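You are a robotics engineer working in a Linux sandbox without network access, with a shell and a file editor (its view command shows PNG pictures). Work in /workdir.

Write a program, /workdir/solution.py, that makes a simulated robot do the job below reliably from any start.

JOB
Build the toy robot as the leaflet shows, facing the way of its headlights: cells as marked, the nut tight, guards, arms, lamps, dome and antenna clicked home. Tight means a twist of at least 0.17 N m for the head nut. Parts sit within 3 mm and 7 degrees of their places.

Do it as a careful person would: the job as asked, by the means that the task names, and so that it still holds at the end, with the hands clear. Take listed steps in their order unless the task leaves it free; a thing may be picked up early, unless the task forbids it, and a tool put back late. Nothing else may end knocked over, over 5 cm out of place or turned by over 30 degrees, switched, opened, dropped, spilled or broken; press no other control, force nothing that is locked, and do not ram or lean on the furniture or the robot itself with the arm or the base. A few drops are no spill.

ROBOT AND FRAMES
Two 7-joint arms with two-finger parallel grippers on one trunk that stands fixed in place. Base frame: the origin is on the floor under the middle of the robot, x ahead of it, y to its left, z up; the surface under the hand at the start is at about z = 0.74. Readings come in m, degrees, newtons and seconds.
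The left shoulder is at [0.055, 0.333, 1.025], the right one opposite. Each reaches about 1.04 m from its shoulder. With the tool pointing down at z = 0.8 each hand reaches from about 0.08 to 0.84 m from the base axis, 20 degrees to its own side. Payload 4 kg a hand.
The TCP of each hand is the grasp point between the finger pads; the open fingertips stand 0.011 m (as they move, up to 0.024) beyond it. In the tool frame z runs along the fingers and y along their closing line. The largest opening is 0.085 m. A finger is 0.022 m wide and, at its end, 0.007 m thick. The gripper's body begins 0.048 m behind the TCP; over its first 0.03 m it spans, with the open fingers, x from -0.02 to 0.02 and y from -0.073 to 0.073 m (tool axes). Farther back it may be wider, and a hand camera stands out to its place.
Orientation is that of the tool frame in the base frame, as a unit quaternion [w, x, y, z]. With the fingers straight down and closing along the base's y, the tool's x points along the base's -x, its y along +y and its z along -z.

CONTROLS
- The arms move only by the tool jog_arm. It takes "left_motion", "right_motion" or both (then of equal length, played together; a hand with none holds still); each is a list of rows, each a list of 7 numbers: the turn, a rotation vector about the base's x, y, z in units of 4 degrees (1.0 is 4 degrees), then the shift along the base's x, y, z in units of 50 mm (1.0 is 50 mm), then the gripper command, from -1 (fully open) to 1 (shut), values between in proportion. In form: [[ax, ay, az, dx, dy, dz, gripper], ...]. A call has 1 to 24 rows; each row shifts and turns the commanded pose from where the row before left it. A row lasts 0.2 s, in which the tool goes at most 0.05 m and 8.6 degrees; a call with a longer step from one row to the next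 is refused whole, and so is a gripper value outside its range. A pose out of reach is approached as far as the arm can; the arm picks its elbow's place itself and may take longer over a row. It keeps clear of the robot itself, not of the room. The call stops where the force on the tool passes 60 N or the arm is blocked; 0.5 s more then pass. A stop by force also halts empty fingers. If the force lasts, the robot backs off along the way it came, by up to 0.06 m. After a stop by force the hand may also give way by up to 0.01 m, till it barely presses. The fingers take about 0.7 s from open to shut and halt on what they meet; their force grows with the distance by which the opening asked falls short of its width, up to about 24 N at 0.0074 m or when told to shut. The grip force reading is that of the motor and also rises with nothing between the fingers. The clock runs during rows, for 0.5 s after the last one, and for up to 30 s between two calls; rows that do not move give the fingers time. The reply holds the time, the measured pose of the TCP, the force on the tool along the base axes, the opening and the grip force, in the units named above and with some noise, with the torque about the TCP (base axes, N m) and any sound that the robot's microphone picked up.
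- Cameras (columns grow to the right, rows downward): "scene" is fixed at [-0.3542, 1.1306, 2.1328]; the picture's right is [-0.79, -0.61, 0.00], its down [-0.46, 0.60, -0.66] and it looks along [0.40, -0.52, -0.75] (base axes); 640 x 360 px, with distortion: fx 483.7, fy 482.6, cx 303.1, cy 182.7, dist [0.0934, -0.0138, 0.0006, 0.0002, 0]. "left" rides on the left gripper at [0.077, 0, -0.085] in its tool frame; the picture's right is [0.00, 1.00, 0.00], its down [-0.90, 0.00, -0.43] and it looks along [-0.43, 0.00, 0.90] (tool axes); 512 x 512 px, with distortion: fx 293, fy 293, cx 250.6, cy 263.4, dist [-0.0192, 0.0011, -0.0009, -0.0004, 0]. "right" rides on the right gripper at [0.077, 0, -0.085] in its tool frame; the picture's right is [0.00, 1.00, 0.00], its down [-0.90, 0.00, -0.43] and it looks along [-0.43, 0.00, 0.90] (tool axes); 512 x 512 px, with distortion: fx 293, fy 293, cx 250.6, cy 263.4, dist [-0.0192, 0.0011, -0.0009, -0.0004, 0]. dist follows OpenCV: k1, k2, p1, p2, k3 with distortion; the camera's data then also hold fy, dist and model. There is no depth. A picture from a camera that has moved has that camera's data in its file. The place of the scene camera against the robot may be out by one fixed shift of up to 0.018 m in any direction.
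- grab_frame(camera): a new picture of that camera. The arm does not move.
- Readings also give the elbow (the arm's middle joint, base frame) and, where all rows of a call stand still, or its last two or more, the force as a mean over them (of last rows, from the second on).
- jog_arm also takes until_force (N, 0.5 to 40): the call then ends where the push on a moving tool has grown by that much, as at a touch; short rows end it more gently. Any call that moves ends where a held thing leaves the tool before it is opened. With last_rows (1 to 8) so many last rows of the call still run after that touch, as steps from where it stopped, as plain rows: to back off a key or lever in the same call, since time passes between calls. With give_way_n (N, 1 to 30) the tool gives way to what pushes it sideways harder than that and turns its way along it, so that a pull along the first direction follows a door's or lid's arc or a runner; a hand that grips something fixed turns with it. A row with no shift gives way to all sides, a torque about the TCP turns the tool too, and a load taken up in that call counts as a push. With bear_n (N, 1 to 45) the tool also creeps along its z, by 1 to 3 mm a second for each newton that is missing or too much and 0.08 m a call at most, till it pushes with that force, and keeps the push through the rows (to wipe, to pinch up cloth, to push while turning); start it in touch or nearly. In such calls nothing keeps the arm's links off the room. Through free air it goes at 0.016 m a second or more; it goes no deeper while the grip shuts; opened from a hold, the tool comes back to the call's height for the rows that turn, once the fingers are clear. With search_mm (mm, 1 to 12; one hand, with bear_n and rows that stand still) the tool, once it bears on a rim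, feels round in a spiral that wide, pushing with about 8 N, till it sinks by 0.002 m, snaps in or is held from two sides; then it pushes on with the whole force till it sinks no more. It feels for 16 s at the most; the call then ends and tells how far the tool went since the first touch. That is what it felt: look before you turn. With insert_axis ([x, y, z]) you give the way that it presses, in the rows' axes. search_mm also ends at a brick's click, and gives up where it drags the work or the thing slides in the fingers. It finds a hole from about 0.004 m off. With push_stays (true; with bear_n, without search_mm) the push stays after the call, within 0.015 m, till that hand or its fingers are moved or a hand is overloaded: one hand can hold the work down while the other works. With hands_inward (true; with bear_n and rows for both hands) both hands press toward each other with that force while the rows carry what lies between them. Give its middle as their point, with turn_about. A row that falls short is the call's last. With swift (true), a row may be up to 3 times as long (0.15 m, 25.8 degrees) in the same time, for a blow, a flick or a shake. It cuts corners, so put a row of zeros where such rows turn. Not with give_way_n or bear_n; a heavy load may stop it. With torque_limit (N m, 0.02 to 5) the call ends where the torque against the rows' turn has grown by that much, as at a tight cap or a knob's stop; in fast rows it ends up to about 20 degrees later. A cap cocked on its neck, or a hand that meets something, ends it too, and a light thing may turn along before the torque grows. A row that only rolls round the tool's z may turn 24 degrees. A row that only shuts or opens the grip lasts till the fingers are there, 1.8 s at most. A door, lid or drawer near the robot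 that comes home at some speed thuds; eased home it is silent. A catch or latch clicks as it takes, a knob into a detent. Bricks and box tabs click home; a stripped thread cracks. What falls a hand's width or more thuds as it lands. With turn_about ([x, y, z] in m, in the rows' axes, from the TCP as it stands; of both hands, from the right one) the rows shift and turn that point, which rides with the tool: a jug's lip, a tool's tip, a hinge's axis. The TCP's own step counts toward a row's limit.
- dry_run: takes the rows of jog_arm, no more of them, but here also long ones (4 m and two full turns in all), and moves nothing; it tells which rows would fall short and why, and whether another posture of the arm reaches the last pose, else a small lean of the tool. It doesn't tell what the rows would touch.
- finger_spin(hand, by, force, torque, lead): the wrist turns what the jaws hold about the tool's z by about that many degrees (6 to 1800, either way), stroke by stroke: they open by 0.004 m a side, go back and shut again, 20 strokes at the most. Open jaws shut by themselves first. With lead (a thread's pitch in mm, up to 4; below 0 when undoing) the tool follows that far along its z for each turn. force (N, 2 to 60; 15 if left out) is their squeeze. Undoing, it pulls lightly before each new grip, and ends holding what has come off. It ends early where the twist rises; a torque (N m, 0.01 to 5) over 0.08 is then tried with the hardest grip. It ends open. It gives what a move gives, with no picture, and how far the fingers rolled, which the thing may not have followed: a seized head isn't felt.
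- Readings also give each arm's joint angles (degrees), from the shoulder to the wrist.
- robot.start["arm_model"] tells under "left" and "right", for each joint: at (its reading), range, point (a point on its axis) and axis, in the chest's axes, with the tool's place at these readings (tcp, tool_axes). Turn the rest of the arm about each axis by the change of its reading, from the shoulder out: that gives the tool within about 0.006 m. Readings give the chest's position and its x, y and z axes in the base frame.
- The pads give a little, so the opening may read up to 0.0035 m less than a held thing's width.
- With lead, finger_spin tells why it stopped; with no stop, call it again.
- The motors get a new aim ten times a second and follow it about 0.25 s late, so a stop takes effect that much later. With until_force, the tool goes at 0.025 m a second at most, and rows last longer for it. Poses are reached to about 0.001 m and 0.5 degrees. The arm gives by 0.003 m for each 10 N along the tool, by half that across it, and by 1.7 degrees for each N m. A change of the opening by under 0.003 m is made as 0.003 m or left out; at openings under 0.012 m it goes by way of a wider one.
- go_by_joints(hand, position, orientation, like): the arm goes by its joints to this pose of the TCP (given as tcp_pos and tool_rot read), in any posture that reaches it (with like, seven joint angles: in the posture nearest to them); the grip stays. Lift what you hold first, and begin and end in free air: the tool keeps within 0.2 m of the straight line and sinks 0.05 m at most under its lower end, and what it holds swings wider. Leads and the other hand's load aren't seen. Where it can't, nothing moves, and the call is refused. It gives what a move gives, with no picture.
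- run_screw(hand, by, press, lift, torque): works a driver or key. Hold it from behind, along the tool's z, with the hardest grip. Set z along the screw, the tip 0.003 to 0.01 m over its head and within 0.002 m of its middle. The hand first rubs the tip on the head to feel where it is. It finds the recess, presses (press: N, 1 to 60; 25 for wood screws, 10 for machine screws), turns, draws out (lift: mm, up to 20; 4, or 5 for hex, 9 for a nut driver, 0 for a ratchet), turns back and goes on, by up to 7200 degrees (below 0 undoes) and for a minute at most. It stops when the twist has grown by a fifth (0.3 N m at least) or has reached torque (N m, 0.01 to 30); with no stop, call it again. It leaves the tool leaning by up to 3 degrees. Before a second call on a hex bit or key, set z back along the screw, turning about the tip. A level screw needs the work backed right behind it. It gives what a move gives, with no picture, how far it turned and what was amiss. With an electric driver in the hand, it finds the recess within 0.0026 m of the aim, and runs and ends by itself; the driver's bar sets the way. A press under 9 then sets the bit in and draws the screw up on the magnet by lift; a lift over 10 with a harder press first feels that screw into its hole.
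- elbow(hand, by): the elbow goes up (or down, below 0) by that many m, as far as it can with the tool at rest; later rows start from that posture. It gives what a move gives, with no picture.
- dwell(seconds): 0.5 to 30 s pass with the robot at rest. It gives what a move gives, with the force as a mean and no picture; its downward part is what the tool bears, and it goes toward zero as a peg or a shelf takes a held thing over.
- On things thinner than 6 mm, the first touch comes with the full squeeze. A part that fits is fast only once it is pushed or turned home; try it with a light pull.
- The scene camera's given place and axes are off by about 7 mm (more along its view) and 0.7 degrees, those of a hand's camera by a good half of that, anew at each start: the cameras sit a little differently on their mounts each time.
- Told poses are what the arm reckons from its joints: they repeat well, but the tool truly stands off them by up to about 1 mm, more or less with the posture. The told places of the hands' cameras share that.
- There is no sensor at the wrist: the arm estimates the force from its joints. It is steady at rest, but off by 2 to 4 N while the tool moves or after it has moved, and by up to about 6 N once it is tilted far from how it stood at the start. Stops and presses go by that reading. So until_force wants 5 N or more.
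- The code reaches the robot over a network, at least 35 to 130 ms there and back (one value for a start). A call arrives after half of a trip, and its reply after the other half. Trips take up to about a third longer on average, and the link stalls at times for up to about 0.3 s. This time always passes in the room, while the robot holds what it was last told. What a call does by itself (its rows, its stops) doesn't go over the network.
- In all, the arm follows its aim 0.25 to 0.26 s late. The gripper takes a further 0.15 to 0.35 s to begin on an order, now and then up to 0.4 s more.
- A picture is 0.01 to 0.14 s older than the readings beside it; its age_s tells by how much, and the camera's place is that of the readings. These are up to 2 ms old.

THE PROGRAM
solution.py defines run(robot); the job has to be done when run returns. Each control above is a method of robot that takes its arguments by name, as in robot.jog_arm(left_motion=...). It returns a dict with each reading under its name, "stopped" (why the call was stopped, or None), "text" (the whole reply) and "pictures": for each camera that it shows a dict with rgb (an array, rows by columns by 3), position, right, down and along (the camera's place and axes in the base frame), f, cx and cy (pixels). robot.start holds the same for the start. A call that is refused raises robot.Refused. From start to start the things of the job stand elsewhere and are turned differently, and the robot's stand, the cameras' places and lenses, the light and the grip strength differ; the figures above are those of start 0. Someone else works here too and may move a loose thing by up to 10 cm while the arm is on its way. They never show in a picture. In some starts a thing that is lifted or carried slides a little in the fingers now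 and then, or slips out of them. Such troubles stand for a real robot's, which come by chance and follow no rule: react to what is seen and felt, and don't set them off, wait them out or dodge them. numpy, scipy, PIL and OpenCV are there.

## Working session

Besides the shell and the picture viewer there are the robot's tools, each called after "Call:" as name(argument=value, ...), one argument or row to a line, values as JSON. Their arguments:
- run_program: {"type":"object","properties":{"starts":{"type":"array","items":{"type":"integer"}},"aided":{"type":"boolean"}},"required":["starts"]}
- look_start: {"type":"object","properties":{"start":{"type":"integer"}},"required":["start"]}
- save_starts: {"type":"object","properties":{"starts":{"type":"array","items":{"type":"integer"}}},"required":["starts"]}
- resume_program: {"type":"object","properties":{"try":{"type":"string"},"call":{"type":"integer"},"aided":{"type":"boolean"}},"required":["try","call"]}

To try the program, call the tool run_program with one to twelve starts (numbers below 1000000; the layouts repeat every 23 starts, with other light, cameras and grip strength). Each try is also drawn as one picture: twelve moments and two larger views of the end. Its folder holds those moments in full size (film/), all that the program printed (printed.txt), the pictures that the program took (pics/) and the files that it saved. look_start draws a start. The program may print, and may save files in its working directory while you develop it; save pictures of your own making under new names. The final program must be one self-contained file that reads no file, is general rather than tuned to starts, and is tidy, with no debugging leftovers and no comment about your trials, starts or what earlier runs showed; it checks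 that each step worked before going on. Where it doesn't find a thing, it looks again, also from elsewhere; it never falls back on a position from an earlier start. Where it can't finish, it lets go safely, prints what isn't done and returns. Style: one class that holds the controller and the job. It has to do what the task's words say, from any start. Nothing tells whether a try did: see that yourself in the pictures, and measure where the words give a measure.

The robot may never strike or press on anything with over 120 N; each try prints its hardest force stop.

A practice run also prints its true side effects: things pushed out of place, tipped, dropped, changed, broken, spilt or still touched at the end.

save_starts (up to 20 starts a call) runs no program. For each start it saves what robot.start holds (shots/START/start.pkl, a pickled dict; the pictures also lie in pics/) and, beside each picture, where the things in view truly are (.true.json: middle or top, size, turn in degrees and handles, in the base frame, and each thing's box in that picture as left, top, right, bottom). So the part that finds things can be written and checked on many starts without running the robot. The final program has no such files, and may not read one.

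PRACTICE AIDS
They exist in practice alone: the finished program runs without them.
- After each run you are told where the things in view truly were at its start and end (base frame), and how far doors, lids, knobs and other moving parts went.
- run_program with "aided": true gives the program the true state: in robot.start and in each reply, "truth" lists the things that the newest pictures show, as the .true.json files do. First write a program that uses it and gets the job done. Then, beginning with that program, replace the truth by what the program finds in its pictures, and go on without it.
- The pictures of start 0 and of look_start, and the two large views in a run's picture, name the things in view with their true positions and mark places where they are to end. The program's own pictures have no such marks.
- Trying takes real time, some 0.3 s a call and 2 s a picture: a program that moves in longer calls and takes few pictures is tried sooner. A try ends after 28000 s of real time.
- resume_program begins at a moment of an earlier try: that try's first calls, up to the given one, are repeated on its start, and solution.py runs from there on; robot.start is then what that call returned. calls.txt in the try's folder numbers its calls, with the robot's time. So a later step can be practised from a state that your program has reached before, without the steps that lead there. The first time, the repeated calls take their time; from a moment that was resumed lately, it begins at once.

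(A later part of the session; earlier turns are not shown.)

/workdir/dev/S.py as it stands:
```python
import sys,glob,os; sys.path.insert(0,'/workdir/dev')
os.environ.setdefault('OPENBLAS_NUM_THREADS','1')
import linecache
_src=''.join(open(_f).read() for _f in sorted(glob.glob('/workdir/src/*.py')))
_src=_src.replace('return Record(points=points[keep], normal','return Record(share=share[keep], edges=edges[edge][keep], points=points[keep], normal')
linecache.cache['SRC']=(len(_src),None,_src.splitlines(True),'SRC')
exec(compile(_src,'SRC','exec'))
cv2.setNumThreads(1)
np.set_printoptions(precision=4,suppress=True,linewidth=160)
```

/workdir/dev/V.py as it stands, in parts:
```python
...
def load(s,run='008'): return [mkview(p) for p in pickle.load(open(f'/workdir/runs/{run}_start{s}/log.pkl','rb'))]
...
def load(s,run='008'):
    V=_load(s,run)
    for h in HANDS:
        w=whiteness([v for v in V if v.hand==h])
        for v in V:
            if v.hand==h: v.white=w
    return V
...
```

```bash
cd /workdir; sed -n 381,743p src/j_job.py
```

```text
        return found.home and (found.lead > 1 or part.fast or not step.top)

    def review(self):
        """Looks the toy over; gives the steps whose outer parts are seen to be off their seats."""
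        views, doubtful = [], []
        for yaw in (70, -70, 50, -50):
            for view in self.look_at(moved(self.toy["base"].T, (0, 0, 0.16)), 0.27, slope(yaw, 50)) if len(views) < 2 else ():
                with contextlib.suppress(RuntimeError):
                    self.track(view, self.toy["base"])
                    views.append(view)
                self.locate()
        for step in STEPS:
            if step.click or step.parent != "base":
                found = self.measure(step, views)
                if found.evidence > 40 and (found.merit < 0.4 or found.lead > 1.5 and not found.home):
                    doubtful.append(step)
        return doubtful

    # ------------------------------------------------------------ handling

    def grasp(self, part, move):
        """Goes down on a part and shuts the fingers on it."""
        hand, tool = move.hand, part.T @ move.hold
        self.glide(hand, backed_off(tool, 0.045))
        self.creep(hand, tool)
        if apart(self.tool(hand), tool)[0] < 2.5 * MM:
            self.settle(hand, tool)
            self.grip(hand, 0)
            if -4 * MM < self.width(hand) - move.width < 3 * MM:
                part.hold, part.hand, part.width, part.fast = move.hold, hand, self.width(hand), False
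                self.held, self.clicked = part, False
                return
            self.grip(hand, move.opening)
        self.back_off(hand, 0.055)
        part.views = []
        raise RuntimeError("the fingers missed the %s" % part.kind.name)

    def take(self, part, move):
        """Picks a loose part up as planned."""
        hand, tool = move.hand, move.start @ move.hold
        part.T = move.start
        part.shunned.append((hand, tool))
        self.reach(hand, backed_off(tool, 0.055), move.opening)
        self.inspect(part, self.look(hand))
        if np.any(np.greater(apart(part.T, move.start), (5 * MM, 7))):
            part.shunned.pop()
            raise RuntimeError("the %s lies otherwise than planned" % part.kind.name)
        self.grasp(part, move)
        if part.home is None or part.kind.name not in HOMES:
            part.home = part.T
        self.glide(hand, shift(0.025 * UP) @ self.tool(hand), 0.006)

    def let_go(self, on_mat=False):
        """Opens the fingers and draws them off; one that is under the part first gives way, so as not to roll it."""
        part, self.held = self.held, None
        tool, (roomy, tight) = self.tool(part.hand), openings(part.width + 0.3 * MM)
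        part.T, beneath = tool @ inverse(part.hold), on_mat and abs(tool[2, 1]) > 0.3
        self.grip(part.hand, roomy if beneath else tight)
        if beneath:
            self.glide(part.hand, shift(-0.01 * tool[2, 1] * tool[:3, 1] * (1, 1, 0)) @ tool, 0.002)
        self.back_off(part.hand, 0.045)

    def set_down(self, goal):
        """Leaves the held part on the mat."""
        part, hand, shape, planned = self.held, self.held.hand, self.held.kind.shape, self.held.hold
        self.reach(hand, shift(0.03 * UP) @ goal @ part.hold)
        with contextlib.suppress(RuntimeError):
            self.regard_held(self.look(hand))
        if apart(part.hold, planned)[1] > 10:
            raise RuntimeError("the %s has swung in the fingers" % part.kind.name)
        self.settle(hand, shift(0.02 * UP) @ goal @ part.hold)
        self.creep(hand, goal @ part.hold)
        self.let_go(on_mat=True)
        upright = aligning(goal[:3, :3] @ side_of(goal)[2, :3], UP) @ goal
        part.T, part.views = standing(shape, upright, np.r_[moved(goal, shape.middle)[:2], MAT_TOP]), []
        self.inspect(part, self.look(hand))

    def put_aside(self):
        """Frees the hand: its part goes back into its stand, or onto a free place of the mat."""
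        part, room = self.held, self.room(self.held)
        choices = [landings(part.kind, SIDES, free_spot(room), lambda rest: 0.0), [(part.home[None], 0.0)]]
        for goals, fines in itertools.chain(*choices[::-1 if part.kind.name in HOMES else 1]):
            costs = station_costs(room, goals @ part.hold, part.width, openings(part.width)[1], 0.03)[HANDS.index(part.hand)] + fines
            if np.isfinite(costs.min()):
                return self.set_down(goals[np.argmin(costs)])
        raise RuntimeError("there is no place for the %s" % part.kind.name)

    def drag(self, part):
        """Draws a part that the fingers can't get round a little way into the open, under their shut tips."""
        points = moved(part.T, part.kind.shape.cloud)
        top = points[np.argmax(points[:, 2] - 0.1 * np.linalg.norm((points - points.mean(0))[:, :2], axis=1))]
        plan, way = best_press(self.room(), shift(top)), way_out(self.room(part), self.mat, points)
        if np.isfinite(plan.cost):
            self.reach(plan.hand, shift(0.03 * UP) @ plan.tool, 0.0)
            self.creep(plan.hand, shift(-4 * MM * UP) @ plan.tool, 0.003)
            self.play(plan.hand, [np.r_[way / 7, 0, 0, 0]] * 7, bear_n=7, insert_axis=[0, 0, -1])
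            self.glide(plan.hand, shift(0.04 * UP) @ self.tool(plan.hand), 0.006)
            part.T, part.last = None, top + way

    def best_fitting(self, step, part, room, T):
        """The best move from T to a step's seat; a panel that lies flat goes to the other hand, for an onward move."""
        direct = lambda T, hands: best_move(part, room, T, *seats(step, self.toy[step.parent].T), step.depth + 5 * MM, True, hands)
        if step.label != "panel" or T[2, 2] > 0.9:
            return direct(T, HANDS)
        moves = [best_move(part, room, T, meetings(taker), np.zeros(2), 0, False, [OTHER[taker]]) for taker in HANDS]
        for move, taker in zip(moves, HANDS):
            if np.isfinite(move.cost):
                move.onward = direct(move.goal, [taker])
                move.cost = (move.cost + move.onward.cost) / 2
        return min(moves, key=lambda move: move.cost)

    def hand_over(self, move):
        """Passes the panel to the other hand, which first reads from its face which edge is its top; gives that hand's move."""
        part, giver, onward = self.held, move.hand, move.onward
        self.reach(giver, move.goal @ aligning(onward.hold[:3, 2], -UP) @ part.hold)
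        self.regard_held(self.look(giver))
        if not self.travel(onward.hand, part.T @ onward.hold @ shift(-0.13 * UP), onward.opening):
            raise RuntimeError("the hands found no way to meet")
        view = self.look(onward.hand)
        fits = [judged(part.kind.shape, T, certainty(0.002, 2), [view], []) for T in part.T @ PANEL_TURNS]
        best = np.argmax([found.score for found in fits])
        if lead_of(fits[best], fits[:1]) > 1.5:
            part.hold = inverse(PANEL_TURNS[best]) @ part.hold
            raise RuntimeError("the panel is held by the wrong end")
        self.grasp(part, onward)
        self.grip(giver, move.opening)
        self.glide(giver, self.tool(giver) @ shift(-0.12 * UP))
        return onward

    def fetch(self, step):
        """Takes a part for a step, by way of the mat if it can't go on the toy as it lies; gives the move."""
        for _ in range(4):
            plans = []
            for part in self.loose(step.kind):
                if part.T is None:
                    self.recover(part)
                self.study(part)
                plans.append((self.best_fitting(step, part, self.room(part), part.T), part))
            move, part = min(plans, key=lambda plan: plan[0].cost)
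            detour, room = Record(cost=np.inf), self.room(part)
            if move.cost > 6.5:
                onward = lambda T: self.best_fitting(step, part, room, T).cost
                detour = best_stopover(part, room, free_spot(self.room()), side_of(step.seat), move.cost, onward)
            if np.isfinite(detour.cost):
                self.take(part, detour)
                part.shunned = []
                self.set_down(detour.goal)
            elif np.isfinite(move.cost):
                self.take(part, move)
                return self.hand_over(move) if hasattr(move, "onward") else move
            else:
                self.drag(part)
                break
        raise RuntimeError("no hand can fit the %s as it lies" % step.label)

    def over(self, step, height, peck=(0, 0, 0)):
        """The tool pose that has the held part at a height over its seat, a peck (x, y, yaw) aside."""
        parent = self.toy[step.parent].T
        return nudged(parent @ self.held.seat, np.r_[parent[:3, :3] @ (*peck[:2], height), 0, 0, peck[2]]) @ self.held.hold

    def height(self, step):
        """How high the held part is over its seat."""
        return ((self.tool(self.held.hand) - self.over(step, 0)) @ inverse(self.held.hold))[2, 3]

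    def aim_at(self, step, move):
        """Notes in which of its alike poses, and from how high, the held part is to go into its seat."""
        part, parent = self.held, self.toy[step.parent].T
        part.seat, part.planned = nearest_alike(step.kind, step.seat, inverse(parent) @ move.goal), move.hold
        part.drop = step.drops[np.argmin(np.abs(step.drops - (move.goal - parent @ step.seat)[2, 3]))]

    def align(self, step, doubt=False):
        """Measures the held part and the toy in one picture, and makes sure that the hand still has room at the seat."""
        part, view = self.held, self.look(self.held.hand)
        self.regard_held(view, doubt)
        self.track(view, self.toy[step.parent])
        if np.any(np.greater(apart(part.hold, part.planned), (3 * MM, 4))):
            drops = step.drops[step.drops >= part.drop]
            tools = np.array([self.over(step, drop + 2 * MM) for drop in drops])
            drops = drops[np.isfinite(crowding(self.room(part), [(hand_points(part.width), (np.inf,))], tools))]
            if not len(drops):
                raise RuntimeError("the %s has shifted too far in the fingers" % part.kind.name)
            part.drop = drops[0]

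    def lower(self, step, peck):
        """Lowers the held part till it is in its seat or meets something. An arm swings in the fingers instead of
        pushing back, so its entry is seen, not felt."""
        hand, drop = self.held.hand, self.held.drop
        floor, probe = drop or -1.5 * MM, (3.5 if step.swings else 6) * MM
        entered = max(min(self.height(step) - 2 * MM, step.depth) - probe, floor)
        for stage, (target, stride, force) in enumerate(((entered, 0.002, 6), (drop + 4 * MM, 0.005, 12), (floor, 0.002, 8))):
            if target < self.height(step) - 0.3 * MM:
                self.creep(hand, self.over(step, target, peck), stride, force)
            if step.swings and stage == 0:
                self.align(step, doubt=True)
            if self.height(step) > target + 1.8 * MM:
                return

    def insert(self, step):
        """Lowers the held part into its seat, feeling round for the way if it meets a rim."""
        hand, height = self.held.hand, step.depth
        self.align(step)
        if step.gate.any():
            self.glide(hand, self.over(step, height + 5 * MM, step.gate))
        sight = (inverse(self.toy[step.parent].T) @ self.tool(hand) @ MOUNT)[:, 2]
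        for peck in moved(turn(2, bearing(sight)), PECKS):
            self.settle(hand, self.over(step, height + 3 * MM))
            self.align(step)
            self.settle(hand, self.over(step, height + 2 * MM, peck))
            self.lower(step, peck)
            if self.height(step) < self.held.drop + step.proud:
                return
            height = self.height(step) if self.height(step) < step.depth - 8 * MM else step.depth
        raise RuntimeError("the %s did not go in" % step.label)

    def withdraw(self, step):
        """Draws the held part off its seat."""
        rise = step.depth + 5 * MM - self.height(step)
        if rise > 0:
            self.glide(self.held.hand, shift(rise * UP) @ self.tool(self.held.hand), 0.006)
            aside = self.toy[step.parent].T[:3, :3] @ step.gate
            self.glide(self.held.hand, shift(aside + 5 * MM * UP) @ self.tool(self.held.hand))

    def tighten(self, step):
        """Starts the held nut on its thread and spins it till it is tight, with the finger tips kept off the head."""
        part, hand, lowest = self.held, self.held.hand, self.over(step, 3.5 * MM)[2, 3]
        strokes = int(np.clip((160 - SIDE[hand] * self.joints(hand)[6]) / 8, 1, 24))
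        self.play(hand, [(0, 0, 0, 0, 0, -np.radians(8))] * strokes, bear_n=5, insert_axis=[0, 0, -1], torque_limit=0.15)
        self.held = None
        for _ in range(6):
            self.call("finger_spin", hand=hand, by=720, lead=NUT_PITCH, torque=NUT_TORQUE, force=20)
            part.fast = "torque asked" in str(self.state["stopped"])
            if part.fast or self.width(hand) < 0.8 * part.width:
                break
            if self.tool(hand)[2, 3] < lowest:
                self.order(hand, self.width(hand))
                self.glide(hand, shift((lowest - self.tool(hand)[2, 3]) * UP) @ self.tool(hand))
        self.held = part

    def press(self, step, part):
        """Presses on a part with the shut fingers till it clicks, or has slid home; gives a list with a view of it."""
        parent, seen, rise = self.toy[step.parent], part.T, step.depth + 6 * MM
        part.T = nearest_alike(step.kind, parent.T @ step.seat, seen)
        plan, part.T = best_press(self.room(), part.T @ shift(step.top * UP)), seen
        if np.isinf(plan.cost):
            return []
        hand, on_parent, self.clicked = plan.hand, inverse(parent.T) @ plan.tool, False
        self.reach(hand, shift((rise + 0.02) * UP) @ plan.tool, 0.0)
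        self.track(self.look(hand), parent)
        tool = parent.T @ on_parent
        over = lambda: self.tool(hand)[2, 3] - tool[2, 3]
        done = lambda: self.clicked if step.click else over() < 3 * MM
        self.settle(hand, shift(rise * UP) @ tool)
        self.creep(hand, shift(-2 * MM * UP) @ tool, 0.003)
        for force in PUSHES if step.click else (14,):
            if not done() and over() > -4 * MM:
                self.push(hand, force, 0.7 * MM)
        part.fast = done()
        self.glide(hand, shift(0.04 * UP) @ tool)
        return [self.look(hand)]

    def retake(self, step, part):
        """Takes a part that sits askew off the toy again; gives the move that puts it back."""
        move = self.best_fitting(step, part, self.room(part), part.T)
        if np.isinf(move.cost):
            raise RuntimeError("no hand can take the %s again" % step.label)
        part.T = move.start
        self.reach(move.hand, backed_off(move.start @ move.hold, 0.055), move.opening)
        self.grasp(part, move)
        del self.toy[step.label]
        if step.label == "nut":
            self.held = None
            self.call("finger_spin", hand=move.hand, by=-1800, lead=-NUT_PITCH, force=25)
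            self.grip(move.hand, 0)
            self.held = part
        self.aim_at(step, move)
        self.withdraw(step)
        return move

    def place(self, step, move):
        """Fits the held part and lets go of it; gives a list with a view of it."""
        part, hand = self.held, self.held.hand
        self.aim_at(step, move)
        part.shunned = [*part.shunned, (hand, move.goal @ move.hold)]
        hover = lambda: self.over(step, step.hover, 2 * step.gate)
        self.park(OTHER[hand])
        if len(self.toy) == 1 and self.travel(hand, relaxed(hand, shift(0.18 * UP) @ hover())):
            self.track(self.look(hand), self.toy["base"])  # the bare base is a loose thing, and may have been moved
        self.reach(hand, hover())
        try:
            self.insert(step)
            for k, force in enumerate(PUSHES[:2] if step.click and not step.swings else ()):
                if not self.clicked:
                    self.push(hand, force, 0.7 * MM * k)
        except RuntimeError:
            if self.held:
                self.withdraw(step)
            else:
                self.toy[step.label], part.T, part.fast = part, self.toy[step.parent].T @ part.seat, self.clicked and step.click
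            raise
        part.fast = self.clicked and step.click
        if step.label == "nut":
            self.tighten(step)
        self.toy[step.label] = part
        self.let_go()
        return [self.look(hand)]

    def mount(self, step):
        """One go at a step, from whatever the last one left; tells whether its part is now seen to be home."""
        self.locate()
        if self.held:
            self.put_aside()
        views = [] if step.label in self.toy else self.place(step, self.fetch(step))
        part = self.toy[step.label]
        seated = self.check(step, part, views)
        for _ in range(2):
            if step.top and not (part.fast if step.click else seated):
                seated = self.check(step, part, self.press(step, part))
        if part.fast if step.click else seated and (part.fast or step.label != "nut"):
            return True
        self.place(step, self.retake(step, part))
        return False

    def persist(self, label, attempt, *arguments):
        """Makes attempts till one succeeds; tells whether one did."""
        self.barred = []
        for _ in range(TRIES):
            try:
                if attempt(*arguments):
                    return True
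            except self.setbacks as setback:
                print("%s: %s" % (label, setback))
        return False

    def clear_away(self):
        """Sets down what is held and takes both hands away from the toy."""
        for _ in range(2):
            if self.held:
                with contextlib.suppress(*self.setbacks):
                    self.put_aside()
        if self.held:
            with contextlib.suppress(*self.setbacks):
                self.creep(self.held.hand, shift(-0.35 * UP) @ self.tool(self.held.hand))
                self.let_go()
        for hand in HANDS * 2:
            self.park(hand)

    def build(self):
        """Does the job; gives the labels of the steps that are not done."""
        remaining = list(STEPS)
        for again in (True, False) if self.persist("survey", self.survey) else ():
            while remaining and self.persist(remaining[0].label, self.mount, remaining[0]):
                del remaining[0]
            if remaining or not again:
                break
            with contextlib.suppress(*self.setbacks):
                remaining = self.review()
        self.clear_away()
        return [step.label for step in remaining]


def run(robot):
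    remaining = ToyBuilder(robot).build()
    print("Not done: " + ", ".join(remaining) if remaining else "The toy robot is built.")
```

```bash
cd /workdir/dev; cat q14.py; echo ------; cat st.py; echo -----; cat dbg.py; cat py
```

```text
from vw import *
from st import state
B=state('022_start173',848)
v=loadv(173,108,'check')
for p in B.parts: p.T=None
ps={}
for n,T,f in v.parts:
    p=[p for p in B.parts if p.kind.name==n and p.T is None][0]; p.T=T
j=np.array([32.3,57.8,3.1,36.7,-19.4,112.,-35.1]); B.state['right_joint angles']=j
B.state['left_joint angles']=postures('left',PARKS['left'])[0]
room=B.room(parked=False); tool=v.tool; w=v.width
print(tool,postures('right',tool),w)
loads=[hand_points(w),hand_points(w,.085),hand_points(.085)]
print('exits',[(round(c,2),t[:3,3]) for c,t in exits(room,'right',tool,*loads[:2])])
righting, shares = offset(aligning(tool[:3, 2], -UP), np.eye(4))[3:], np.linspace(0, 1, 25)
ways = [np.r_[0.24 * direction, part * righting] for direction in (UP, -tool[:3, 2]) for part in (0, 1)]
ways += [np.r_[0.24 * slope(yaw, descent), 0, 0, 0] for yaw in range(0, 360, 45) for descent in (-55, -15)]
for k,way in enumerate(ways):
    line = np.array([nudged(tool, share * way) for share in shares])
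    fines, reach = crowding(room, [(loads[0], (4, 0.4, 0.05))], line), reach_cost(room, 'right', line)
    print(k,''.join('X' if f>=4 else '.' for f in fines),''.join('X' if np.isinf(f) else '.' for f in reach),''.join('.' if f else 'X' for f in unobstructed(room,loads[1],line)))
print(route(room,'right',j,tool,PARKS['right'],loads) is not None)
------
# load a saved state for offline planning
from S import *
import pickle,glob,time,resource,cProfile,pstats
rss=lambda:resource.getrusage(0).ru_maxrss/1024
class Unpick(pickle.Unpickler):
    def persistent_load(self, i): return KINDS[i[1:]] if i[0] == 'K' else {'L': LEAFLET, 'S': STANDS, 'F': LEAFLET_FOOT, 'V': None}[i]
def state(run,n):
    f=glob.glob(f'/workdir/runs/{run}/state_{n:04d}.pkl')[0]; d=Unpick(open(f,'rb')).load()
    B=ToyBuilder(Record(start={},Refused=KeyError)); vars(B).update(d)
    for h in HANDS:
        B.state[h+'_joint angles']=d['joints0'][h]
    for p in B.parts: p.views=[]
    B.located=True
    return B
def step(l): return [s for s in STEPS if s.label==l][0]
def desc(m):
    if not np.isfinite(m.cost): return 'inf'
    a,b=m.start@m.hold,m.goal@m.hold
    return '%.1f%s %d/%d w%.0f'%(m.cost,m.hand[0],angle(a[:3,2],-UP),angle(b[:3,2],-UP),m.width*1000)
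-----

import pickle, time, sys, traceback, os, glob
np.set_printoptions(precision=2, suppress=True, linewidth=200)
cv2.setNumThreads(1)
LOG = open('log.txt', 'w', buffering=1)
def say(*a): print(*a, file=LOG)
B = None; CAP = 2900; STOP = None
FAULTS = [('panel', .25)] + [(n, .1) for n in ('left arm', 'right claw', 'green lamp', 'dome', 'antenna', 'backpack', 'nut')]
LAST = {}; WRONG = 0
def _spy(name):
    plain = globals()[name]
    def logged(*a, **k):
        f = plain(*a, **k); LAST.setdefault(name, []).append(Record(**{q: v for q, v in vars(f).items() if q != 'views'})); del LAST[name][:-30]
        return f
    globals()[name] = logged
for _n in ('fit', 'identify', 'on_seat', 'best_press', 'search', 'judged', 'in_fingers'): _spy(_n)
def d6(A, Bb, frame=None):
    d = offset(A, Bb); R = np.eye(3) if frame is None else frame[:3, :3]
    return '[%.1f %.1f %.1f | %.1f %.1f %.1f]' % (*(d[:3] @ R * 1000), *np.degrees(d[3:] @ R))
class Spy:
    def __init__(self, robot): self.real, self.start, self.Refused, self.n, self.hand = robot, robot.start, robot.Refused, 0, 'left'
    def __getattr__(me, name):
        def f(**k):
            try: r = getattr(me.real, name)(**k)
            except me.Refused as e: say('      REFUSED', name, e); raise
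            me.n += 1; t = r['text']
            if r.get('time', 0) > CAP: raise TimeoutError('cap')
            if name == 'grab_frame': return r
            extra = [l for l in t.split('\n') if not any(l.startswith(k) for k in ('time', 'left_', 'right_', 'chest', 'truth', 'left joints', 'right joints', 'stopped in'))]
            if name != 'dwell': me.hand = k.get('hand') or ('left' if 'left_motion' in k else 'right')
            h = me.hand
            if r['stopped'] or name not in ('jog_arm', 'dwell', 'elbow') or 'bear_n' in k or 'heard' in t or 'leant' in t:
                st = (r['stopped'] or '').replace('the force on the tool changed by as much as was asked; the commanded pose now lies on the row\'s line, as far along as the tool got', 'touch').replace('stopped in ', '')
                say('      #%d t=%.0f %s %s %s F=%s z=%.1f w=%.1f | %s' % (me.n, r['time'], name, {q: v for q, v in k.items() if 'motion' not in q and q != 'insert_axis'}, st, np.array(r[h + '_contact_force']), r[h + '_tcp_pos'][2] * 1000, r[h + '_grip_width'] * 1000, ' '.join(extra)[:400]))
            return r
        return f
class Pick(pickle.Pickler):
    def persistent_id(self, o):
        if isinstance(o, Record):
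            for n, k in KINDS.items():
                if o is k: return 'K' + n
            if o is LEAFLET: return 'L'
            if o is STANDS: return 'S'
            if o is LEAFLET_FOOT: return 'F'
            if hasattr(o, 'image'): return 'V'
class Unpick(pickle.Unpickler):
    def persistent_load(self, i): return KINDS[i[1:]] if i[0] == 'K' else {'L': LEAFLET, 'S': STANDS, 'F': LEAFLET_FOOT, 'V': None}[i]
class Dbg(ToyBuilder):
    cur = 'survey'; nv = 0; resumed = None
    def look(self, hand):
        v = super().look(hand); self.nv += 1; v.n = self.nv; v.width = self.width(hand)
        cv2.imwrite('v%03d.png' % v.n, v.image[:, :, ::-1]); self.keep(v, 'look', self.held)
        return v
    def keep(self, v, tag, focus):
        if not hasattr(v, 'n'): return
        parts = [(p.kind.name, p.T, p is focus) for p in self.parts if p.T is not None]
        for f in glob.glob('v%03d_look.pkl' % v.n): os.remove(f)
        pickle.dump(dict(tag=self.cur + ' ' + tag, camera=v.camera, tool=v.tool, told=v.told, focal=v.focal, centre=v.centre, white=v.white, hand=v.hand, hold0=getattr(v, 'hold0', None), width=v.width, parts=parts, toy={k: p.T for k, p in self.toy.items()}, fixtures=[self.leaflet[0][1], self.mat] if self.leaflet else [], truth=self.state.get('truth')), open('v%03d_%s.pkl' % (v.n, tag), 'wb'))
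    def recover(self, part):
        say('    RECOVER', part.kind.name, part.last); super().recover(part); say('    recovered', part.T[:3, 3], 'merit %.2f' % LAST['search'][-1].merit if LAST.get('search') else '')
    def travel(self, hand, goal, opening=0.085):
        r = super().travel(hand, goal, opening)
        if not r: say('    TRAVEL FAILED', hand, goal[:3, 3], d6(goal, self.tool(hand)), self.joints(hand), postures(hand, goal))
        return r
    faults = None; armed = 0
    def jog(self, hand, poses):
        if self.armed and self.held and self.held.hand == hand:
            if len(poses) < self.armed: self.armed -= len(poses)
            else:
                k, self.armed = self.armed, 0; super().jog(hand, poses[:k])
                say('  INJECTED DROP z=%.0f' % (self.tool(hand)[2, 3] * 1000)); self.grip(hand, self.held.width + 0.012); self.call('dwell', seconds=0.5); self.grip(hand, 0); poses = poses[k:]
        return super().jog(hand, poses)
    def survey(self):
        if self.resumed: return True
        self.rng = np.random.default_rng(int(self.robot.start['pictures']['left']['rgb'][::7, ::7].sum()))
        self.faults = [n for n, p in FAULTS if self.rng.random() < p] if self.state.get('truth') else []; say('faults', self.faults)
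        try: super().survey()
        except Exception as e: say('  !! SURVEY', repr(e), ['%.2f/%d' % (f.merit, f.seen) for f in LAST.get('judged', [])[-8:]]); raise
        say('survey t=%.0f cpu=%.0f' % (self.state['time'], time.process_time()), 'base', self.toy['base'].T[:2, 3], round(heading(self.toy['base'].T)), 'missing', [p.kind.name for p in self.parts if p.T is None], 'unsure', [p.kind.name for p in self.parts if not p.plain])
        return True
    def take_bearings(self):
        r = super().take_bearings(); say('  bearings', ['%.2f/%d' % (f.merit, f.seen) for f in LAST['judged'][-len(r) + 2:]], 'base z %.1f tilt %.2f' % (self.toy['base'].T[2, 3] * 1000, angle(self.toy['base'].T[:3, 2], UP))); return r
    def locate(self):
        if self.located: return
        say('    LOCATE'); super().locate(); T = self.toy['base'].T; say('    located', T[:3, 3], round(heading(T)), 'tilt %.1f merit %.2f' % (angle(T[:3, 2], UP), LAST['search'][-1].merit))
    def persist(self, label, *a):
        if self.resumed:
            if label != self.resumed: return True
            self.resumed = None; super().persist(label, *a); raise TimeoutError('test done')
        r = super().persist(label, *a)
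        if label == STOP: raise TimeoutError('test done')
        return r
    def untangle(self, hand, room, loads):
        say('    UNTANGLE', hand, self.joints(hand), self.tool(hand)[:3, 3]); super().untangle(hand, room, loads); say('    untangled', self.joints(hand), self.tool(hand)[:3, 3])
    def drag(self, part):
        say('    DRAG', part.kind.name, part.T[:3, 3]); super().drag(part)
    def mount(self, step):
        with open('state_%04d.pkl' % self.robot.n, 'wb') as f: Pick(f).dump({k: v for k, v in vars(self).items() if k not in ('robot', 'setbacks', 'state')} | dict(clock=self.state['time'], tcp=self.state['left_tcp_pos'], joints0={h: self.joints(h) for h in HANDS}, ncalls=self.robot.n))
        try: r = super().mount(step)
        except Exception as e:
            say('  !! SETBACK', repr(e), [f.name for f in traceback.extract_tb(e.__traceback__)][2:]); raise
        if not r: say('  !! AGAIN')
        return r
    def take(self, part, move):
        a, b = move.start @ move.hold, move.goal @ move.hold
        say('  take %s%s %s cost %.1f lean %.0f/%.0f open %.0f at %s up %.0f->%.0f tip %s' % (part.kind.name, ' TO HAND' * hasattr(move, 'onward'), move.hand, move.cost, angle(a[:3, 2], -UP), angle(b[:3, 2], -UP), move.opening * 1000, part.T[:3, 3], angle(move.start[:3, 2], UP), angle(move.goal[:3, 2], UP), (moved(move.hold, finger_tip(move.width) * UP) * 1000).round()))
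        super().take(part, move); say('  taken w=%.1f/%.1f' % (self.width(move.hand) * 1000, move.width * 1000))
        if self.faults and self.cur in self.faults: self.faults.remove(self.cur); self.armed = int(self.rng.integers(*((8, 22) if self.cur == 'panel' else (2, 16))))
    def set_down(self, goal):
        say('  SET DOWN', self.held.kind.name, goal[:3, 3]); super().set_down(goal)
    def study(self, part):
        if not part.plain: say('    study', part.kind.name)
        super().study(part)
    def inspect(self, part, view):
        T = part.T; LAST.pop('identify', 0)
        try: super().inspect(part, view)
        finally:
            i = LAST['identify']
            say('    v%d inspect' % view.n, part.T is not None and d6(part.T, T), 'm=%.2f' % i[0].merit, 'lead', ' '.join('%.1f' % f.lead for f in i), 'plain' if part.plain else 'UNSURE', 'ALONE' if len(i) > 1 and len(part.views) == 1 else ''); self.keep(view, 'inspect', part)
    def regard_held(self, view, doubt=False):
        part = self.held; h = part.hold; c = shift(part.kind.shape.centre); view.hold0 = h
        try: super().regard_held(view, doubt)
        finally:
            f = LAST['in_fingers'][-1]
            say('    v%d held %s m=%.2f n=%d' % (view.n, d6(inverse(part.hold) @ c, inverse(h) @ c), f.merit, f.seen)); self.keep(view, 'held', part)
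    def track(self, view, parent):
        T = self.toy['base'].T; P = inverse(T) @ parent.T; LAST['judged'] = []
        try: super().track(view, parent)
        except RuntimeError: say('    v%d toy LOST' % view.n); raise
        T2 = self.toy['base'].T; F = LAST['judged']
        say('    v%d toy %s m=%.2f' % (view.n, d6(T2, T, T), F[0].merit), ('parent %s m=%.2f' % (d6(inverse(T2) @ parent.T, P), LAST['fit'][-1].match)) if parent is not self.toy['base'] else '')
        if self.held: self.keep(view, 'held', self.held)
    def lower(self, step, peck):
        super().lower(step, peck); say('  lowered to %.1f' % (self.height(step) * 1000), 'peck', peck * 1000, 'F', np.array(self.state[self.held.hand + '_contact_force']))
    def press(self, step, part):
        say('  PRESS'); r = super().press(step, part); p = LAST['best_press'][-1]; say('  pressed', part.fast, p.hand, 'cost %.1f lean %.0f' % (p.cost, angle(p.tool[:3, 2], -UP))); return r
    def retake(self, step, part):
        say('  RETAKE'); return super().retake(step, part)
    def measure(self, step, views):
        f = super().measure(step, views); part = self.toy[step.label]; seat = nearest_alike(part.kind, self.toy[step.parent].T @ step.seat, f.T)
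        if self.cur != 'review' or f.merit < .7 or not f.home:
            say('  v%d CHECK %s home=%s fast=%s %s m=%.2f lead %.1f ev %.0f' % (views[-1].n, step.label, f.home, part.fast, d6(f.T, seat, self.toy['base'].T), f.merit, f.lead, f.evidence))
        if self.cur != 'review': T = part.T; part.T = f.T; self.keep(views[-1], 'check', part); part.T = T
        return f
    def review(self):
        self.cur = 'review'; say('== review  #%d t=%.0f' % (self.robot.n, self.state['time'])); r = super().review()
        say('  REVIEW', [s.label for s in r]); return r

def run(robot):
    global B, WRONG
    B = Dbg(Spy(robot))
    if robot.start['time'] > 1:
        best = None
        for f in sorted(glob.glob('/workdir/runs/*/state_*.pkl')):
            try: d = Unpick(open(f, 'rb')).load()
            except Exception: continue
            miss = sum(np.abs(d['joints0'][h] - B.joints(h)).sum() for h in HANDS) + abs(d['clock'] - robot.start['time']) / 50
            if best is None or miss < best[0]: best = miss, f, d
        say('resumed from', best[:2]); vars(B).update(best[2]); B.resumed = B.cur; B.robot.n = B.ncalls
        for p in B.parts: p.views = []
        B.faults, B.armed, B.located = [], 0, True
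    try: left = B.build(); print('LEFT', left)
    except Exception as e: say(traceback.format_exc()); print('EXC', B.cur, repr(e))
    print('t=%.0f cpu=%.0f' % (B.state['time'], time.process_time())); say('== end t=%.0f' % B.state['time'])
#!/bin/bash
cd /workdir/dev; PYTHONPATH=/workdir/dev:$PYTHONPATH exec python "$@"
```

```bash
cd /workdir; cat src/b_kin.py; ls runs | tail -20
```

```text
# ---------------------------------------------------------------- the arms' kinematics

SIDE = {"left": 1.0, "right": -1.0}
JOINT_LOW = np.array([-175.0, -126.0, -175.0, 2.0, -175.0, -117.0, -175.0])
JOINT_HIGH = np.array([175.0, 126.0, 175.0, 145.0, 175.0, 117.0, 175.0])
UPPER_ARM, FOREARM, WRIST_TO_TCP = 0.4208, 0.3143, 0.3095
MOUNT = pose([0.0769, 0, -0.0847], Rotation.from_euler("zy", [90, -25.5], degrees=True).as_matrix())


def shoulder(hand):
    return np.array([0.06, 0.33 * SIDE[hand], 1.025])


def joint_signs(hand):
    s = SIDE[hand]
    return np.array([-s, 1, s, 1, s, 1, s])


def forward(hand, joints):
    """Tool poses, elbows and wrists for rows of joint angles."""
    s = SIDE[hand]
    a = np.atleast_2d(joints) * joint_signs(hand)
    T = shift(shoulder(hand)) @ turn(2, a[:, 0]) @ turn(1, a[:, 1]) @ shift(0, 0.0117 * s, 0) @ turn(2, a[:, 2])
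    T = T @ shift(0, 0, UPPER_ARM) @ turn(1, a[:, 3])
    elbow = T[:, :3, 3]
    T = T @ shift(0, -0.0129 * s, FOREARM) @ turn(2, a[:, 4]) @ turn(1, a[:, 5])
    return T @ shift(0, 0, WRIST_TO_TCP) @ turn(2, a[:, 6] + 180), elbow, T[:, :3, 3]


def postures(hand, tools):
    """The joint angles that reach the poses with the elbow up; NaN where there are none."""
    tools = np.reshape(tools, (-1, 4, 4))
    wrist = tools[:, :3, 3] - WRIST_TO_TCP * tools[:, :3, 2]
    aim = wrist - shoulder(hand)
    for _ in range(3):
        reach = np.linalg.norm(aim, axis=1, keepdims=True)
        along = aim / reach
        cosine = (UPPER_ARM ** 2 + reach ** 2 - FOREARM ** 2) / (2 * UPPER_ARM * reach)
        near = np.clip(cosine, -0.9999, 0.9999)
        upper = near * along + np.sqrt(1 - near ** 2) * np.cross(along, unit(np.cross(UP, along)))
        a = np.zeros((len(tools), 7))
        a[:, 0] = np.degrees(np.arctan2(along[:, 1], along[:, 0]))
        a[:, 1] = np.degrees(np.arctan2(np.sum(upper[:, :2] * unit(along[:, :2]), axis=1), upper[:, 2]))
        a[:, 3] = angle(upper, aim - UPPER_ARM * upper)
        aim = aim + wrist - forward(hand, a * joint_signs(hand))[2]
    R = np.swapaxes(turn(2, a[:, 0]) @ turn(1, a[:, 1] + a[:, 3]), 1, 2) @ tools
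    a[:, 4] = np.degrees(np.arctan2(R[:, 1, 2], R[:, 0, 2]))
    a[:, 5] = np.degrees(np.arccos(np.clip(R[:, 2, 2], -1, 1)))
    a[:, 6] = np.degrees(np.arctan2(-R[:, 2, 1], R[:, 2, 0]))
    a[np.abs(cosine[:, 0]) > 0.9999] = np.nan
    return a * joint_signs(hand)


def relaxed(hand, tool):
    """A tool pose, leaned a little if the arm would be stretched out at it."""
    axis = unit(np.cross(tool[:3, 2], tool[:3, 3] - shoulder(hand)))
    tools = [nudged(tool, np.r_[0, 0, 0, np.radians(lean) * axis]) for lean in (0, 3, 6, 9)]
    return tools[np.argmax(np.r_[postures(hand, tools[:-1])[:, 3] > 20, True])]


def skeleton(hand, joints):
    """Points of the arm for rows of joint angles: seven of its links (the fifth is the elbow), the wrist, and the hand."""
    tool, elbow, wrist = forward(hand, joints)
    links = [shoulder(hand) + k * (elbow - shoulder(hand)) / 4 for k in range(5)] + [elbow + k * (wrist - elbow) / 3 for k in (1, 2, 3)]
    return np.concatenate([np.stack(links, 1), moved(tool, [(0, 0, -0.2), (0, 0, -0.1), (0, 0, 0), MOUNT[:3, 3]])], axis=1)


def swivel(hand, joints):
    """How far the elbow has swung from its highest place, in degrees."""
    _, elbow, wrist = forward(hand, joints)
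    along, upper = unit(wrist[0] - shoulder(hand)), elbow[0] - shoulder(hand)
    across = unit(np.cross(UP, along))
    return np.degrees(np.arctan2(upper @ across, upper @ np.cross(along, across)))


def follow(hand, joints, tools):
    """The postures of an arm that follows the poses with the least motion of its joints."""
    track, probe = [], np.r_[np.zeros((1, 7)), 0.01 * np.eye(7)]
    for goal in list(tools) + [tools[-1]]:
        T = forward(hand, joints + probe)[0]
        spin = T[1:, :3, :3] @ T[0, :3, :3].T
        slopes = np.c_[T[1:, :3, 3] - T[0, :3, 3], spin[:, 2, 1], spin[:, 0, 2], spin[:, 1, 0]].T / 0.01
        joints = joints + slopes.T @ np.linalg.solve(slopes @ slopes.T + 1e-9 * np.eye(6), offset(goal, T[0]))
        track.append(joints)
    track = np.array(track[:-2] + track[-1:])
    track[np.linalg.norm(forward(hand, track)[0][:, :3, 3] - np.array(tools)[:, :3, 3], axis=1) > 0.02] = np.nan
    return track


def sweep(hand, first, last):
    """Tool poses, at most a row apart, of an arm that goes straight by its joints from one posture to another."""
    shares = np.linspace(0, 1, 17)
    tools = forward(hand, first + np.outer(shares, last - first))[0]
    ways = np.linalg.norm(np.diff(tools[:, :3, 3], axis=0), axis=1)
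    turns = np.degrees(Rotation.from_matrix(tools[1:, :3, :3] @ np.swapaxes(tools[:-1, :3, :3], 1, 2)).magnitude())
    rows = np.r_[0, np.cumsum(np.maximum(np.maximum(ways / 0.036, turns / 7.8), np.abs(last - first).max() / 160 + 1e-6))]
    return forward(hand, first + np.outer(np.interp(eased(rows[-1]) * rows[-1], rows, shares), last - first))[0]
020_start173
020_start175
020_start176
020_start177
020_start179
020_start182
021_start162
021_start173
022_start173
022_start175
022_start184
022_start186
022_start187
022_start192
022_start193
022_start195
022_start197
022_start201
022_start203
022_start204
```

```bash
cd /workdir/dev; grep -n "== antenna" -A40 ../runs/022_start195/log.txt | cut -c1-260 | head -90
```

```text
296:== antenna  #935 t=1678 cpu=233 mb=313
297-  take antenna right cost 2.2 lean 27/28 open 24 at [ 0.36 -0.25  0.75] up 0->1 tip [ 2.  0. 20.]
298-    v116 inspect [0.9 0.3 0.8 | -0.1 -0.1 0.0] m=1.10 lead 10.8 15.3 plain 
299-  taken w=13.5/13.5
300-    v117 held [-0.0 0.0 0.0 | -0.0 0.0 -0.0] m=-0.11 n=27
301-    v117 toy LOST
302-  !! SETBACK RuntimeError('the toy is not where it was') ['place', 'insert', 'align', 'track', 'track']
303:== antenna  #958 t=1718 cpu=239 mb=317
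304-    LOCATE
305-      #975 t=1749 jog_arm {} row 14 (right hand): the held thing left the tool; the commanded pose is now the measured one F=[ 0.6  0.5 -0.2] z=1090.8 w=0.0 | heard: thud
306-  !! SETBACK RuntimeError('the antenna slipped out of the fingers') ['locate', 'locate', 'look_round', 'park', '<genexpr>', 'travel', 'travel', 'jog', 'jog', 'play', '<genexpr>', 'call']
307:== antenna  #975 t=1749 cpu=240 mb=317
308-    LOCATE
309-    located [0.55 0.15 0.75] 7 tilt 0.2 merit 0.47
310-    RECOVER antenna [ 0.45 -0.29  1.05]
311-    recovered [ 0.55 -0.3   0.75] merit 0.97
312-  take antenna right cost 3.8 lean 2/91 open 19 at [ 0.55 -0.3   0.75] up 92->1 tip [-3.  0. 32.]
313-    v127 inspect [-0.8 0.4 0.5 | -0.1 -0.3 0.3] m=1.04 lead 10.8 14.4 plain 
314-  taken w=13.9/13.5
315-    v128 held [-0.6 -0.6 -0.3 | -0.1 0.8 -1.2] m=0.97 n=134
316-    v128 toy [0.1 -0.5 -0.7 | -0.1 0.0 0.1] m=0.92 parent [0.0 0.0 0.1 | -0.1 -0.1 -0.3] m=0.85
317-    v129 held [0.0 0.1 -0.1 | -0.0 0.1 -0.1] m=0.96 n=135
318-    v129 toy [0.2 -0.2 -0.2 | -0.1 -0.0 0.1] m=0.96 parent [-0.0 0.1 -0.0 | -0.0 -0.0 -0.1] m=0.93
319-  lowered to 0.7 peck [0. 0. 0.] F [1.7 0.1 4.2]
320-      #1033 t=1844 jog_arm {'bear_n': 24}  F=[-3.5 -4.8 23.8] z=919.5 w=13.9 | heard: snap
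321-    v130 toy [-0.0 -0.3 0.1 | -0.1 0.1 0.1] m=0.91 parent [0.0 0.2 -0.0 | -0.1 -0.0 -0.1] m=0.86
322-  v130 CHECK antenna home=True fast=True [-0.1 0.1 -0.0 | 0.4 0.7 0.0] m=1.01 lead 10.5 ev 1314
323-== review  #1037 t=1849
324-    v131 toy [0.1 1.0 -0.0 | 0.0 0.1 -0.2] m=0.94 
325-    v132 toy [-0.5 -0.2 1.4 | 0.2 -0.1 -0.0] m=1.00 
326-  v132 CHECK nut home=True fast=True [0.0 0.0 0.0 | 0.0 0.0 0.0] m=-0.08 lead 0.0 ev 0
327-  REVIEW []
328-== end t=1877
```

```bash
cd /workdir/runs/022_start195; ls | grep -v '^v[0-9]' | grep -v state_; sed -n 935,975p calls.txt | cut -c1-200; cat ../../dev/q10.py | head -40
```

```text
calls.txt
film
film.png
log.txt
pics
printed.txt
solution.py
935 1677.9 s grab_frame
936 1679.7 s jog_arm
937 1685.0 s jog_arm
938 1685.9 s jog_arm
939 1687.5 s elbow
940 1688.3 s jog_arm
941 1691.1 s jog_arm
942 1692.9 s jog_arm
943 1694.0 s dwell
944 1694.1 s grab_frame
945 1696.2 s jog_arm
946 1698.7 s jog_arm
947 1699.5 s jog_arm
948 1700.3 s jog_arm
949 1701.1 s jog_arm
950 1702.3 s jog_arm
951 1704.3 s jog_arm
952 1706.1 s jog_arm
953 1711.5 s jog_arm
954 1713.9 s jog_arm
955 1715.2 s elbow
956 1717.0 s jog_arm
957 1718.2 s dwell
958 1718.3 s grab_frame
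959 1726.1 s jog_arm
960 1726.9 s jog_arm
961 1728.0 s dwell
962 1728.1 s grab_frame
963 1729.0 s elbow
964 1731.9 s jog_arm
965 1735.6 s jog_arm
966 1737.8 s jog_arm
967 1738.9 s dwell
968 1739.0 s grab_frame
969 1740.1 s jog_arm
970 1742.7 s jog_arm
971 1743.5 s jog_arm
972 1744.5 s dwell
973 1744.6 s grab_frame
974 1745.7 s jog_arm
975 1748.8 s jog_arm
import re,glob,numpy as np,collections
c=collections.Counter()
for f in sorted(glob.glob('/workdir/runs/01[2-9]_*/log.txt')+glob.glob('/workdir/runs/02*/log.txt')):
    L=open(f).read().split('\n')
    for i,l in enumerate(L):
        m=re.match(r'  take (.*?) (left|right) cost (\S+) lean (\S+) open (\d+).* up (\d+)->(\d+) tip \[(.*)\]',l)
        if m:
            tip=np.array(m.group(8).split(),float); nxt=[]
            for k in L[i+1:i+14]:
                if k.startswith('  take ') or k.startswith('=='): break
                nxt.append(k)
            sd=any('SET DOWN' in k for k in nxt[:4]); slip=any('slipped' in k for k in nxt) and not any('INJ' in k for k in nxt)
            if m.group(1)=='arm': c[('end' if tip[0]>53 else 'mid', 'down' if sd else 'toy','slip' if slip else '')]+=1
            if sd and abs(int(m.group(6))-int(m.group(7)))>25:
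                ins=[k for k in nxt if 'inspect' in k]
                print(f[14:-8],m.group(1),m.group(2),'c',m.group(3),'lean',m.group(4),'open',m.group(5),'up',m.group(6),m.group(7),tip,ins[-1][4:60] if len(ins)>1 else nxt[-1][:70])
print(c)
```

```bash
cd /workdir/dev; cat > q15.py <<'E'
import re,glob,pickle,numpy as np,collections
out=collections.defaultdict(list)
for d in sorted(glob.glob('/workdir/runs/02[02]_*')):
    w0=None
    for l in open(d+'/log.txt'):
        m=re.match(r'  take (.*?) (TO HAND )?(left|right) cost',l)
        if m: name=m.group(1); w0=None
        m=re.match(r'  taken w=(\S+)/',l)
        if m: w0=float(m.group(1))
        if 'RETAKE' in l: w0=None
        m=re.match(r'    v(\d+) held',l)
        if m and w0:
            f=glob.glob(d+'/v%03d_held.pkl'%int(m.group(1)))
            if f:
                w=pickle.load(open(f[0],'rb'))['width']*1000
                out[name].append((round(w-w0,1),d[-12:],int(m.group(1))))
for k,v in out.items():
    v.sort(); print(k,len(v),v[:4],v[-1])
E
./py q15.py
```

```text
guard 99 [(-0.5, '022_start201', 13), (-0.5, '022_start201', 14), (-0.4, '020_start165', 17), (-0.4, '020_start165', 18)] (0.3, '020_start167', 19)
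cell 102 [(-1.5, '020_start168', 22), (-1.5, '020_start168', 23), (-0.8, '020_start176', 19), (-0.8, '020_start176', 20)] (0.4, '020_start179', 20)
cover 49 [(-0.3, '020_start175', 33), (-0.3, '020_start175', 34), (0.0, '020_start165', 29), (0.0, '020_start165', 30)] (0.0, '022_start204', 32)
waist ring 47 [(-1.1, '022_start204', 35), (-1.1, '022_start204', 36), (-0.9, '020_start166', 31), (-0.9, '020_start166', 32)] (0.0, '022_start203', 34)
torso 47 [(0.0, '020_start165', 37), (0.0, '020_start165', 38), (0.0, '020_start166', 35), (0.0, '020_start166', 36)] (0.0, '022_start204', 40)
backpack 53 [(0.0, '020_start165', 41), (0.0, '020_start165', 44), (0.0, '020_start165', 45), (0.0, '020_start166', 40)] (0.0, '022_start204', 45)
panel 56 [(0.0, '020_start165', 53), (0.0, '020_start165', 55), (0.0, '020_start165', 56), (0.0, '020_start166', 45)] (0.0, '022_start204', 50)
neck ring 48 [(-0.6, '022_start195', 58), (-0.6, '022_start195', 59), (0.0, '020_start165', 59), (0.0, '020_start165', 60)] (0.0, '022_start204', 54)
head 47 [(0.0, '020_start165', 64), (0.0, '020_start165', 65), (0.0, '020_start166', 54), (0.0, '020_start166', 55)] (0.0, '022_start204', 59)
nut 54 [(-0.3, '020_start175', 70), (-0.3, '022_start173', 62), (-0.3, '022_start173', 63), (0.0, '020_start165', 68)] (-0.0, '022_start204', 63)
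arm 177 [(-2.8, '022_start193', 65), (-2.8, '022_start193', 66), (-2.8, '022_start193', 67), (-0.4, '020_start165', 82)] (0.0, '022_start204', 78)
claw 101 [(-0.5, '022_start201', 101), (-0.4, '022_start193', 84), (-0.4, '022_start203', 82), (-0.4, '022_start203', 83)] (0.0, '022_start204', 88)
green lamp 55 [(0.0, '020_start165', 100), (0.0, '020_start165', 103), (0.0, '020_start165', 104), (0.0, '020_start166', 95)] (0.0, '022_start204', 95)
red lamp 65 [(0.0, '020_start165', 107), (0.0, '020_start165', 110), (0.0, '020_start165', 111), (0.0, '020_start166', 99)] (0.0, '022_start204', 102)
dome 47 [(0.0, '020_start165', 114), (0.0, '020_start165', 115), (0.0, '020_start166', 103), (0.0, '020_start166', 104)] (0.0, '022_start204', 107)
antenna 64 [(-2.9, '022_start195', 117), (-0.4, '022_start184', 108), (-0.4, '022_start184', 109), (-0.4, '022_start184', 110)] (0.0, '022_start204', 111)
```

```bash
cd /workdir/dev; grep -n "v65 held" -B8 -A22 ../runs/022_start193/log.txt | cut -c1-230
```

```text
150-      #473 t=912 finger_spin {'hand': 'left', 'by': 720, 'lead': 1.0, 'torque': 0.25, 'force': 20}  F=[ 0.6  0.8 -1.6] z=993.5 w=37.2 | fingers rolled: 720.0 strokes: 5
151-      #475 t=979 finger_spin {'hand': 'left', 'by': 720, 'lead': 1.0, 'torque': 0.25, 'force': 20} the twist at the wrist rose to the torque asked for F=[ 1.4  0.7 -0.5] z=992.8 w=37.2 | fingers rolled: 660.0 strokes: 6 stoppe
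152-    v63 toy [-0.3 -0.1 -0.1 | 0.1 -0.0 -0.3] m=0.87 parent [-0.0 -0.1 -0.2 | -0.1 -0.3 -0.3] m=0.62
153-  v63 CHECK nut home=True fast=True [-0.6 1.2 -1.7 | 0.6 -0.2 -0.0] m=1.04 lead 6.8 ev 1084
154-== left arm  #479 t=983 cpu=103 mb=276
155-  take arm left cost 3.8 lean 18/18 open 28 at [ 0.56 -0.23  0.75] up 1->0 tip [40.  0.  7.]
156-    v64 inspect [-0.1 0.1 0.6 | 0.0 0.1 -0.2] m=1.01 lead 1.9 4.3 plain 
157-  taken w=18.0/16.9
158:    v65 held [2.6 0.2 6.6 | 0.5 -0.6 0.1] m=0.98 n=101
159-    v65 toy [-0.6 -0.6 -0.0 | -0.1 0.1 0.0] m=0.91 parent [0.3 0.2 -0.2 | 0.2 -0.2 -0.1] m=0.82
160-    v66 held [0.5 -0.1 -0.6 | -0.3 0.1 0.2] m=0.99 n=107
161-    v66 toy [-0.1 0.0 0.0 | 0.1 0.1 0.0] m=0.96 parent [0.6 0.4 0.4 | 0.1 -0.2 -0.2] m=0.78
162-    v67 held [-0.0 0.4 -0.3 | -0.2 -0.6 -0.6] m=0.98 n=106
163-    v67 toy [-0.2 0.2 0.0 | -0.0 0.0 -0.1] m=0.98 parent [0.2 0.2 0.3 | 0.0 0.0 -0.1] m=0.81
164-      #509 t=1032 jog_arm {'until_force': 8} row 3 (left hand): touch F=[ 2.2 -1.7  5.6] z=926.8 w=0.0 | 
165-  !! SETBACK RuntimeError('the arm slipped out of the fingers') ['place', 'insert', 'lower', 'lower', 'creep', 'play', '<genexpr>', 'call']
166-== left arm  #509 t=1032 cpu=110 mb=280
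167-      #510 t=1033 jog_arm {} row 4 (left hand): the held thing left the tool; the commanded pose is now the measured one F=[ 0.8  0.4 -0.8] z=947.1 w=0.0 | 
168-    TRAVEL FAILED left [0.56 0.25 1.02] [-25.6 55.7 73.6 | -6.4 8.2 109.4] [14.6 48.5 -1.1 52.1  2.3 94.5  3.8] [[ -5.46  28.76   0.    78.02 -24.56  76.9  -78.11]]
169-    v68 toy [0.9 -0.7 0.5 | -0.0 -0.1 0.2] m=0.89 parent [-0.6 -0.3 -0.4 | -0.3 -0.1 0.6] m=0.81
170-  v68 CHECK left arm home=True fast=False [-0.2 -0.1 1.9 | -1.4 3.9 -0.6] m=1.06 lead 10.5 ev 1702
171-  PRESS
172-    v69 toy [0.3 1.2 -0.7 | 0.0 0.0 -0.0] m=0.90 parent [0.2 -0.1 0.1 | 0.2 -0.0 -0.1] m=0.80
173-      #525 t=1063 jog_arm {'bear_n': 24}  F=[-5.7  2.2 23.8] z=928.7 w=0.0 | heard: snap
174-  pressed True left cost 2.5 lean 0
175-    v70 toy [0.2 0.3 -0.1 | 0.0 -0.0 -0.2] m=0.88 parent [0.3 0.0 -0.0 | 0.1 -0.3 0.5] m=0.94
176-  v70 CHECK left arm home=True fast=True [0.4 -0.1 -0.7 | -0.3 0.9 -0.2] m=1.04 lead 11.1 ev 1145
177-== right arm  #528 t=1066 cpu=112 mb=283
178-  take arm right cost 3.3 lean 18/17 open 28 at [ 0.42 -0.18  0.75] up 1->1 tip [40.  0.  7.]
179-    v71 inspect [0.1 0.3 0.8 | 0.6 0.3 0.0] m=1.15 lead 1.6 2.3 plain 
180-  taken w=18.0/16.9
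```

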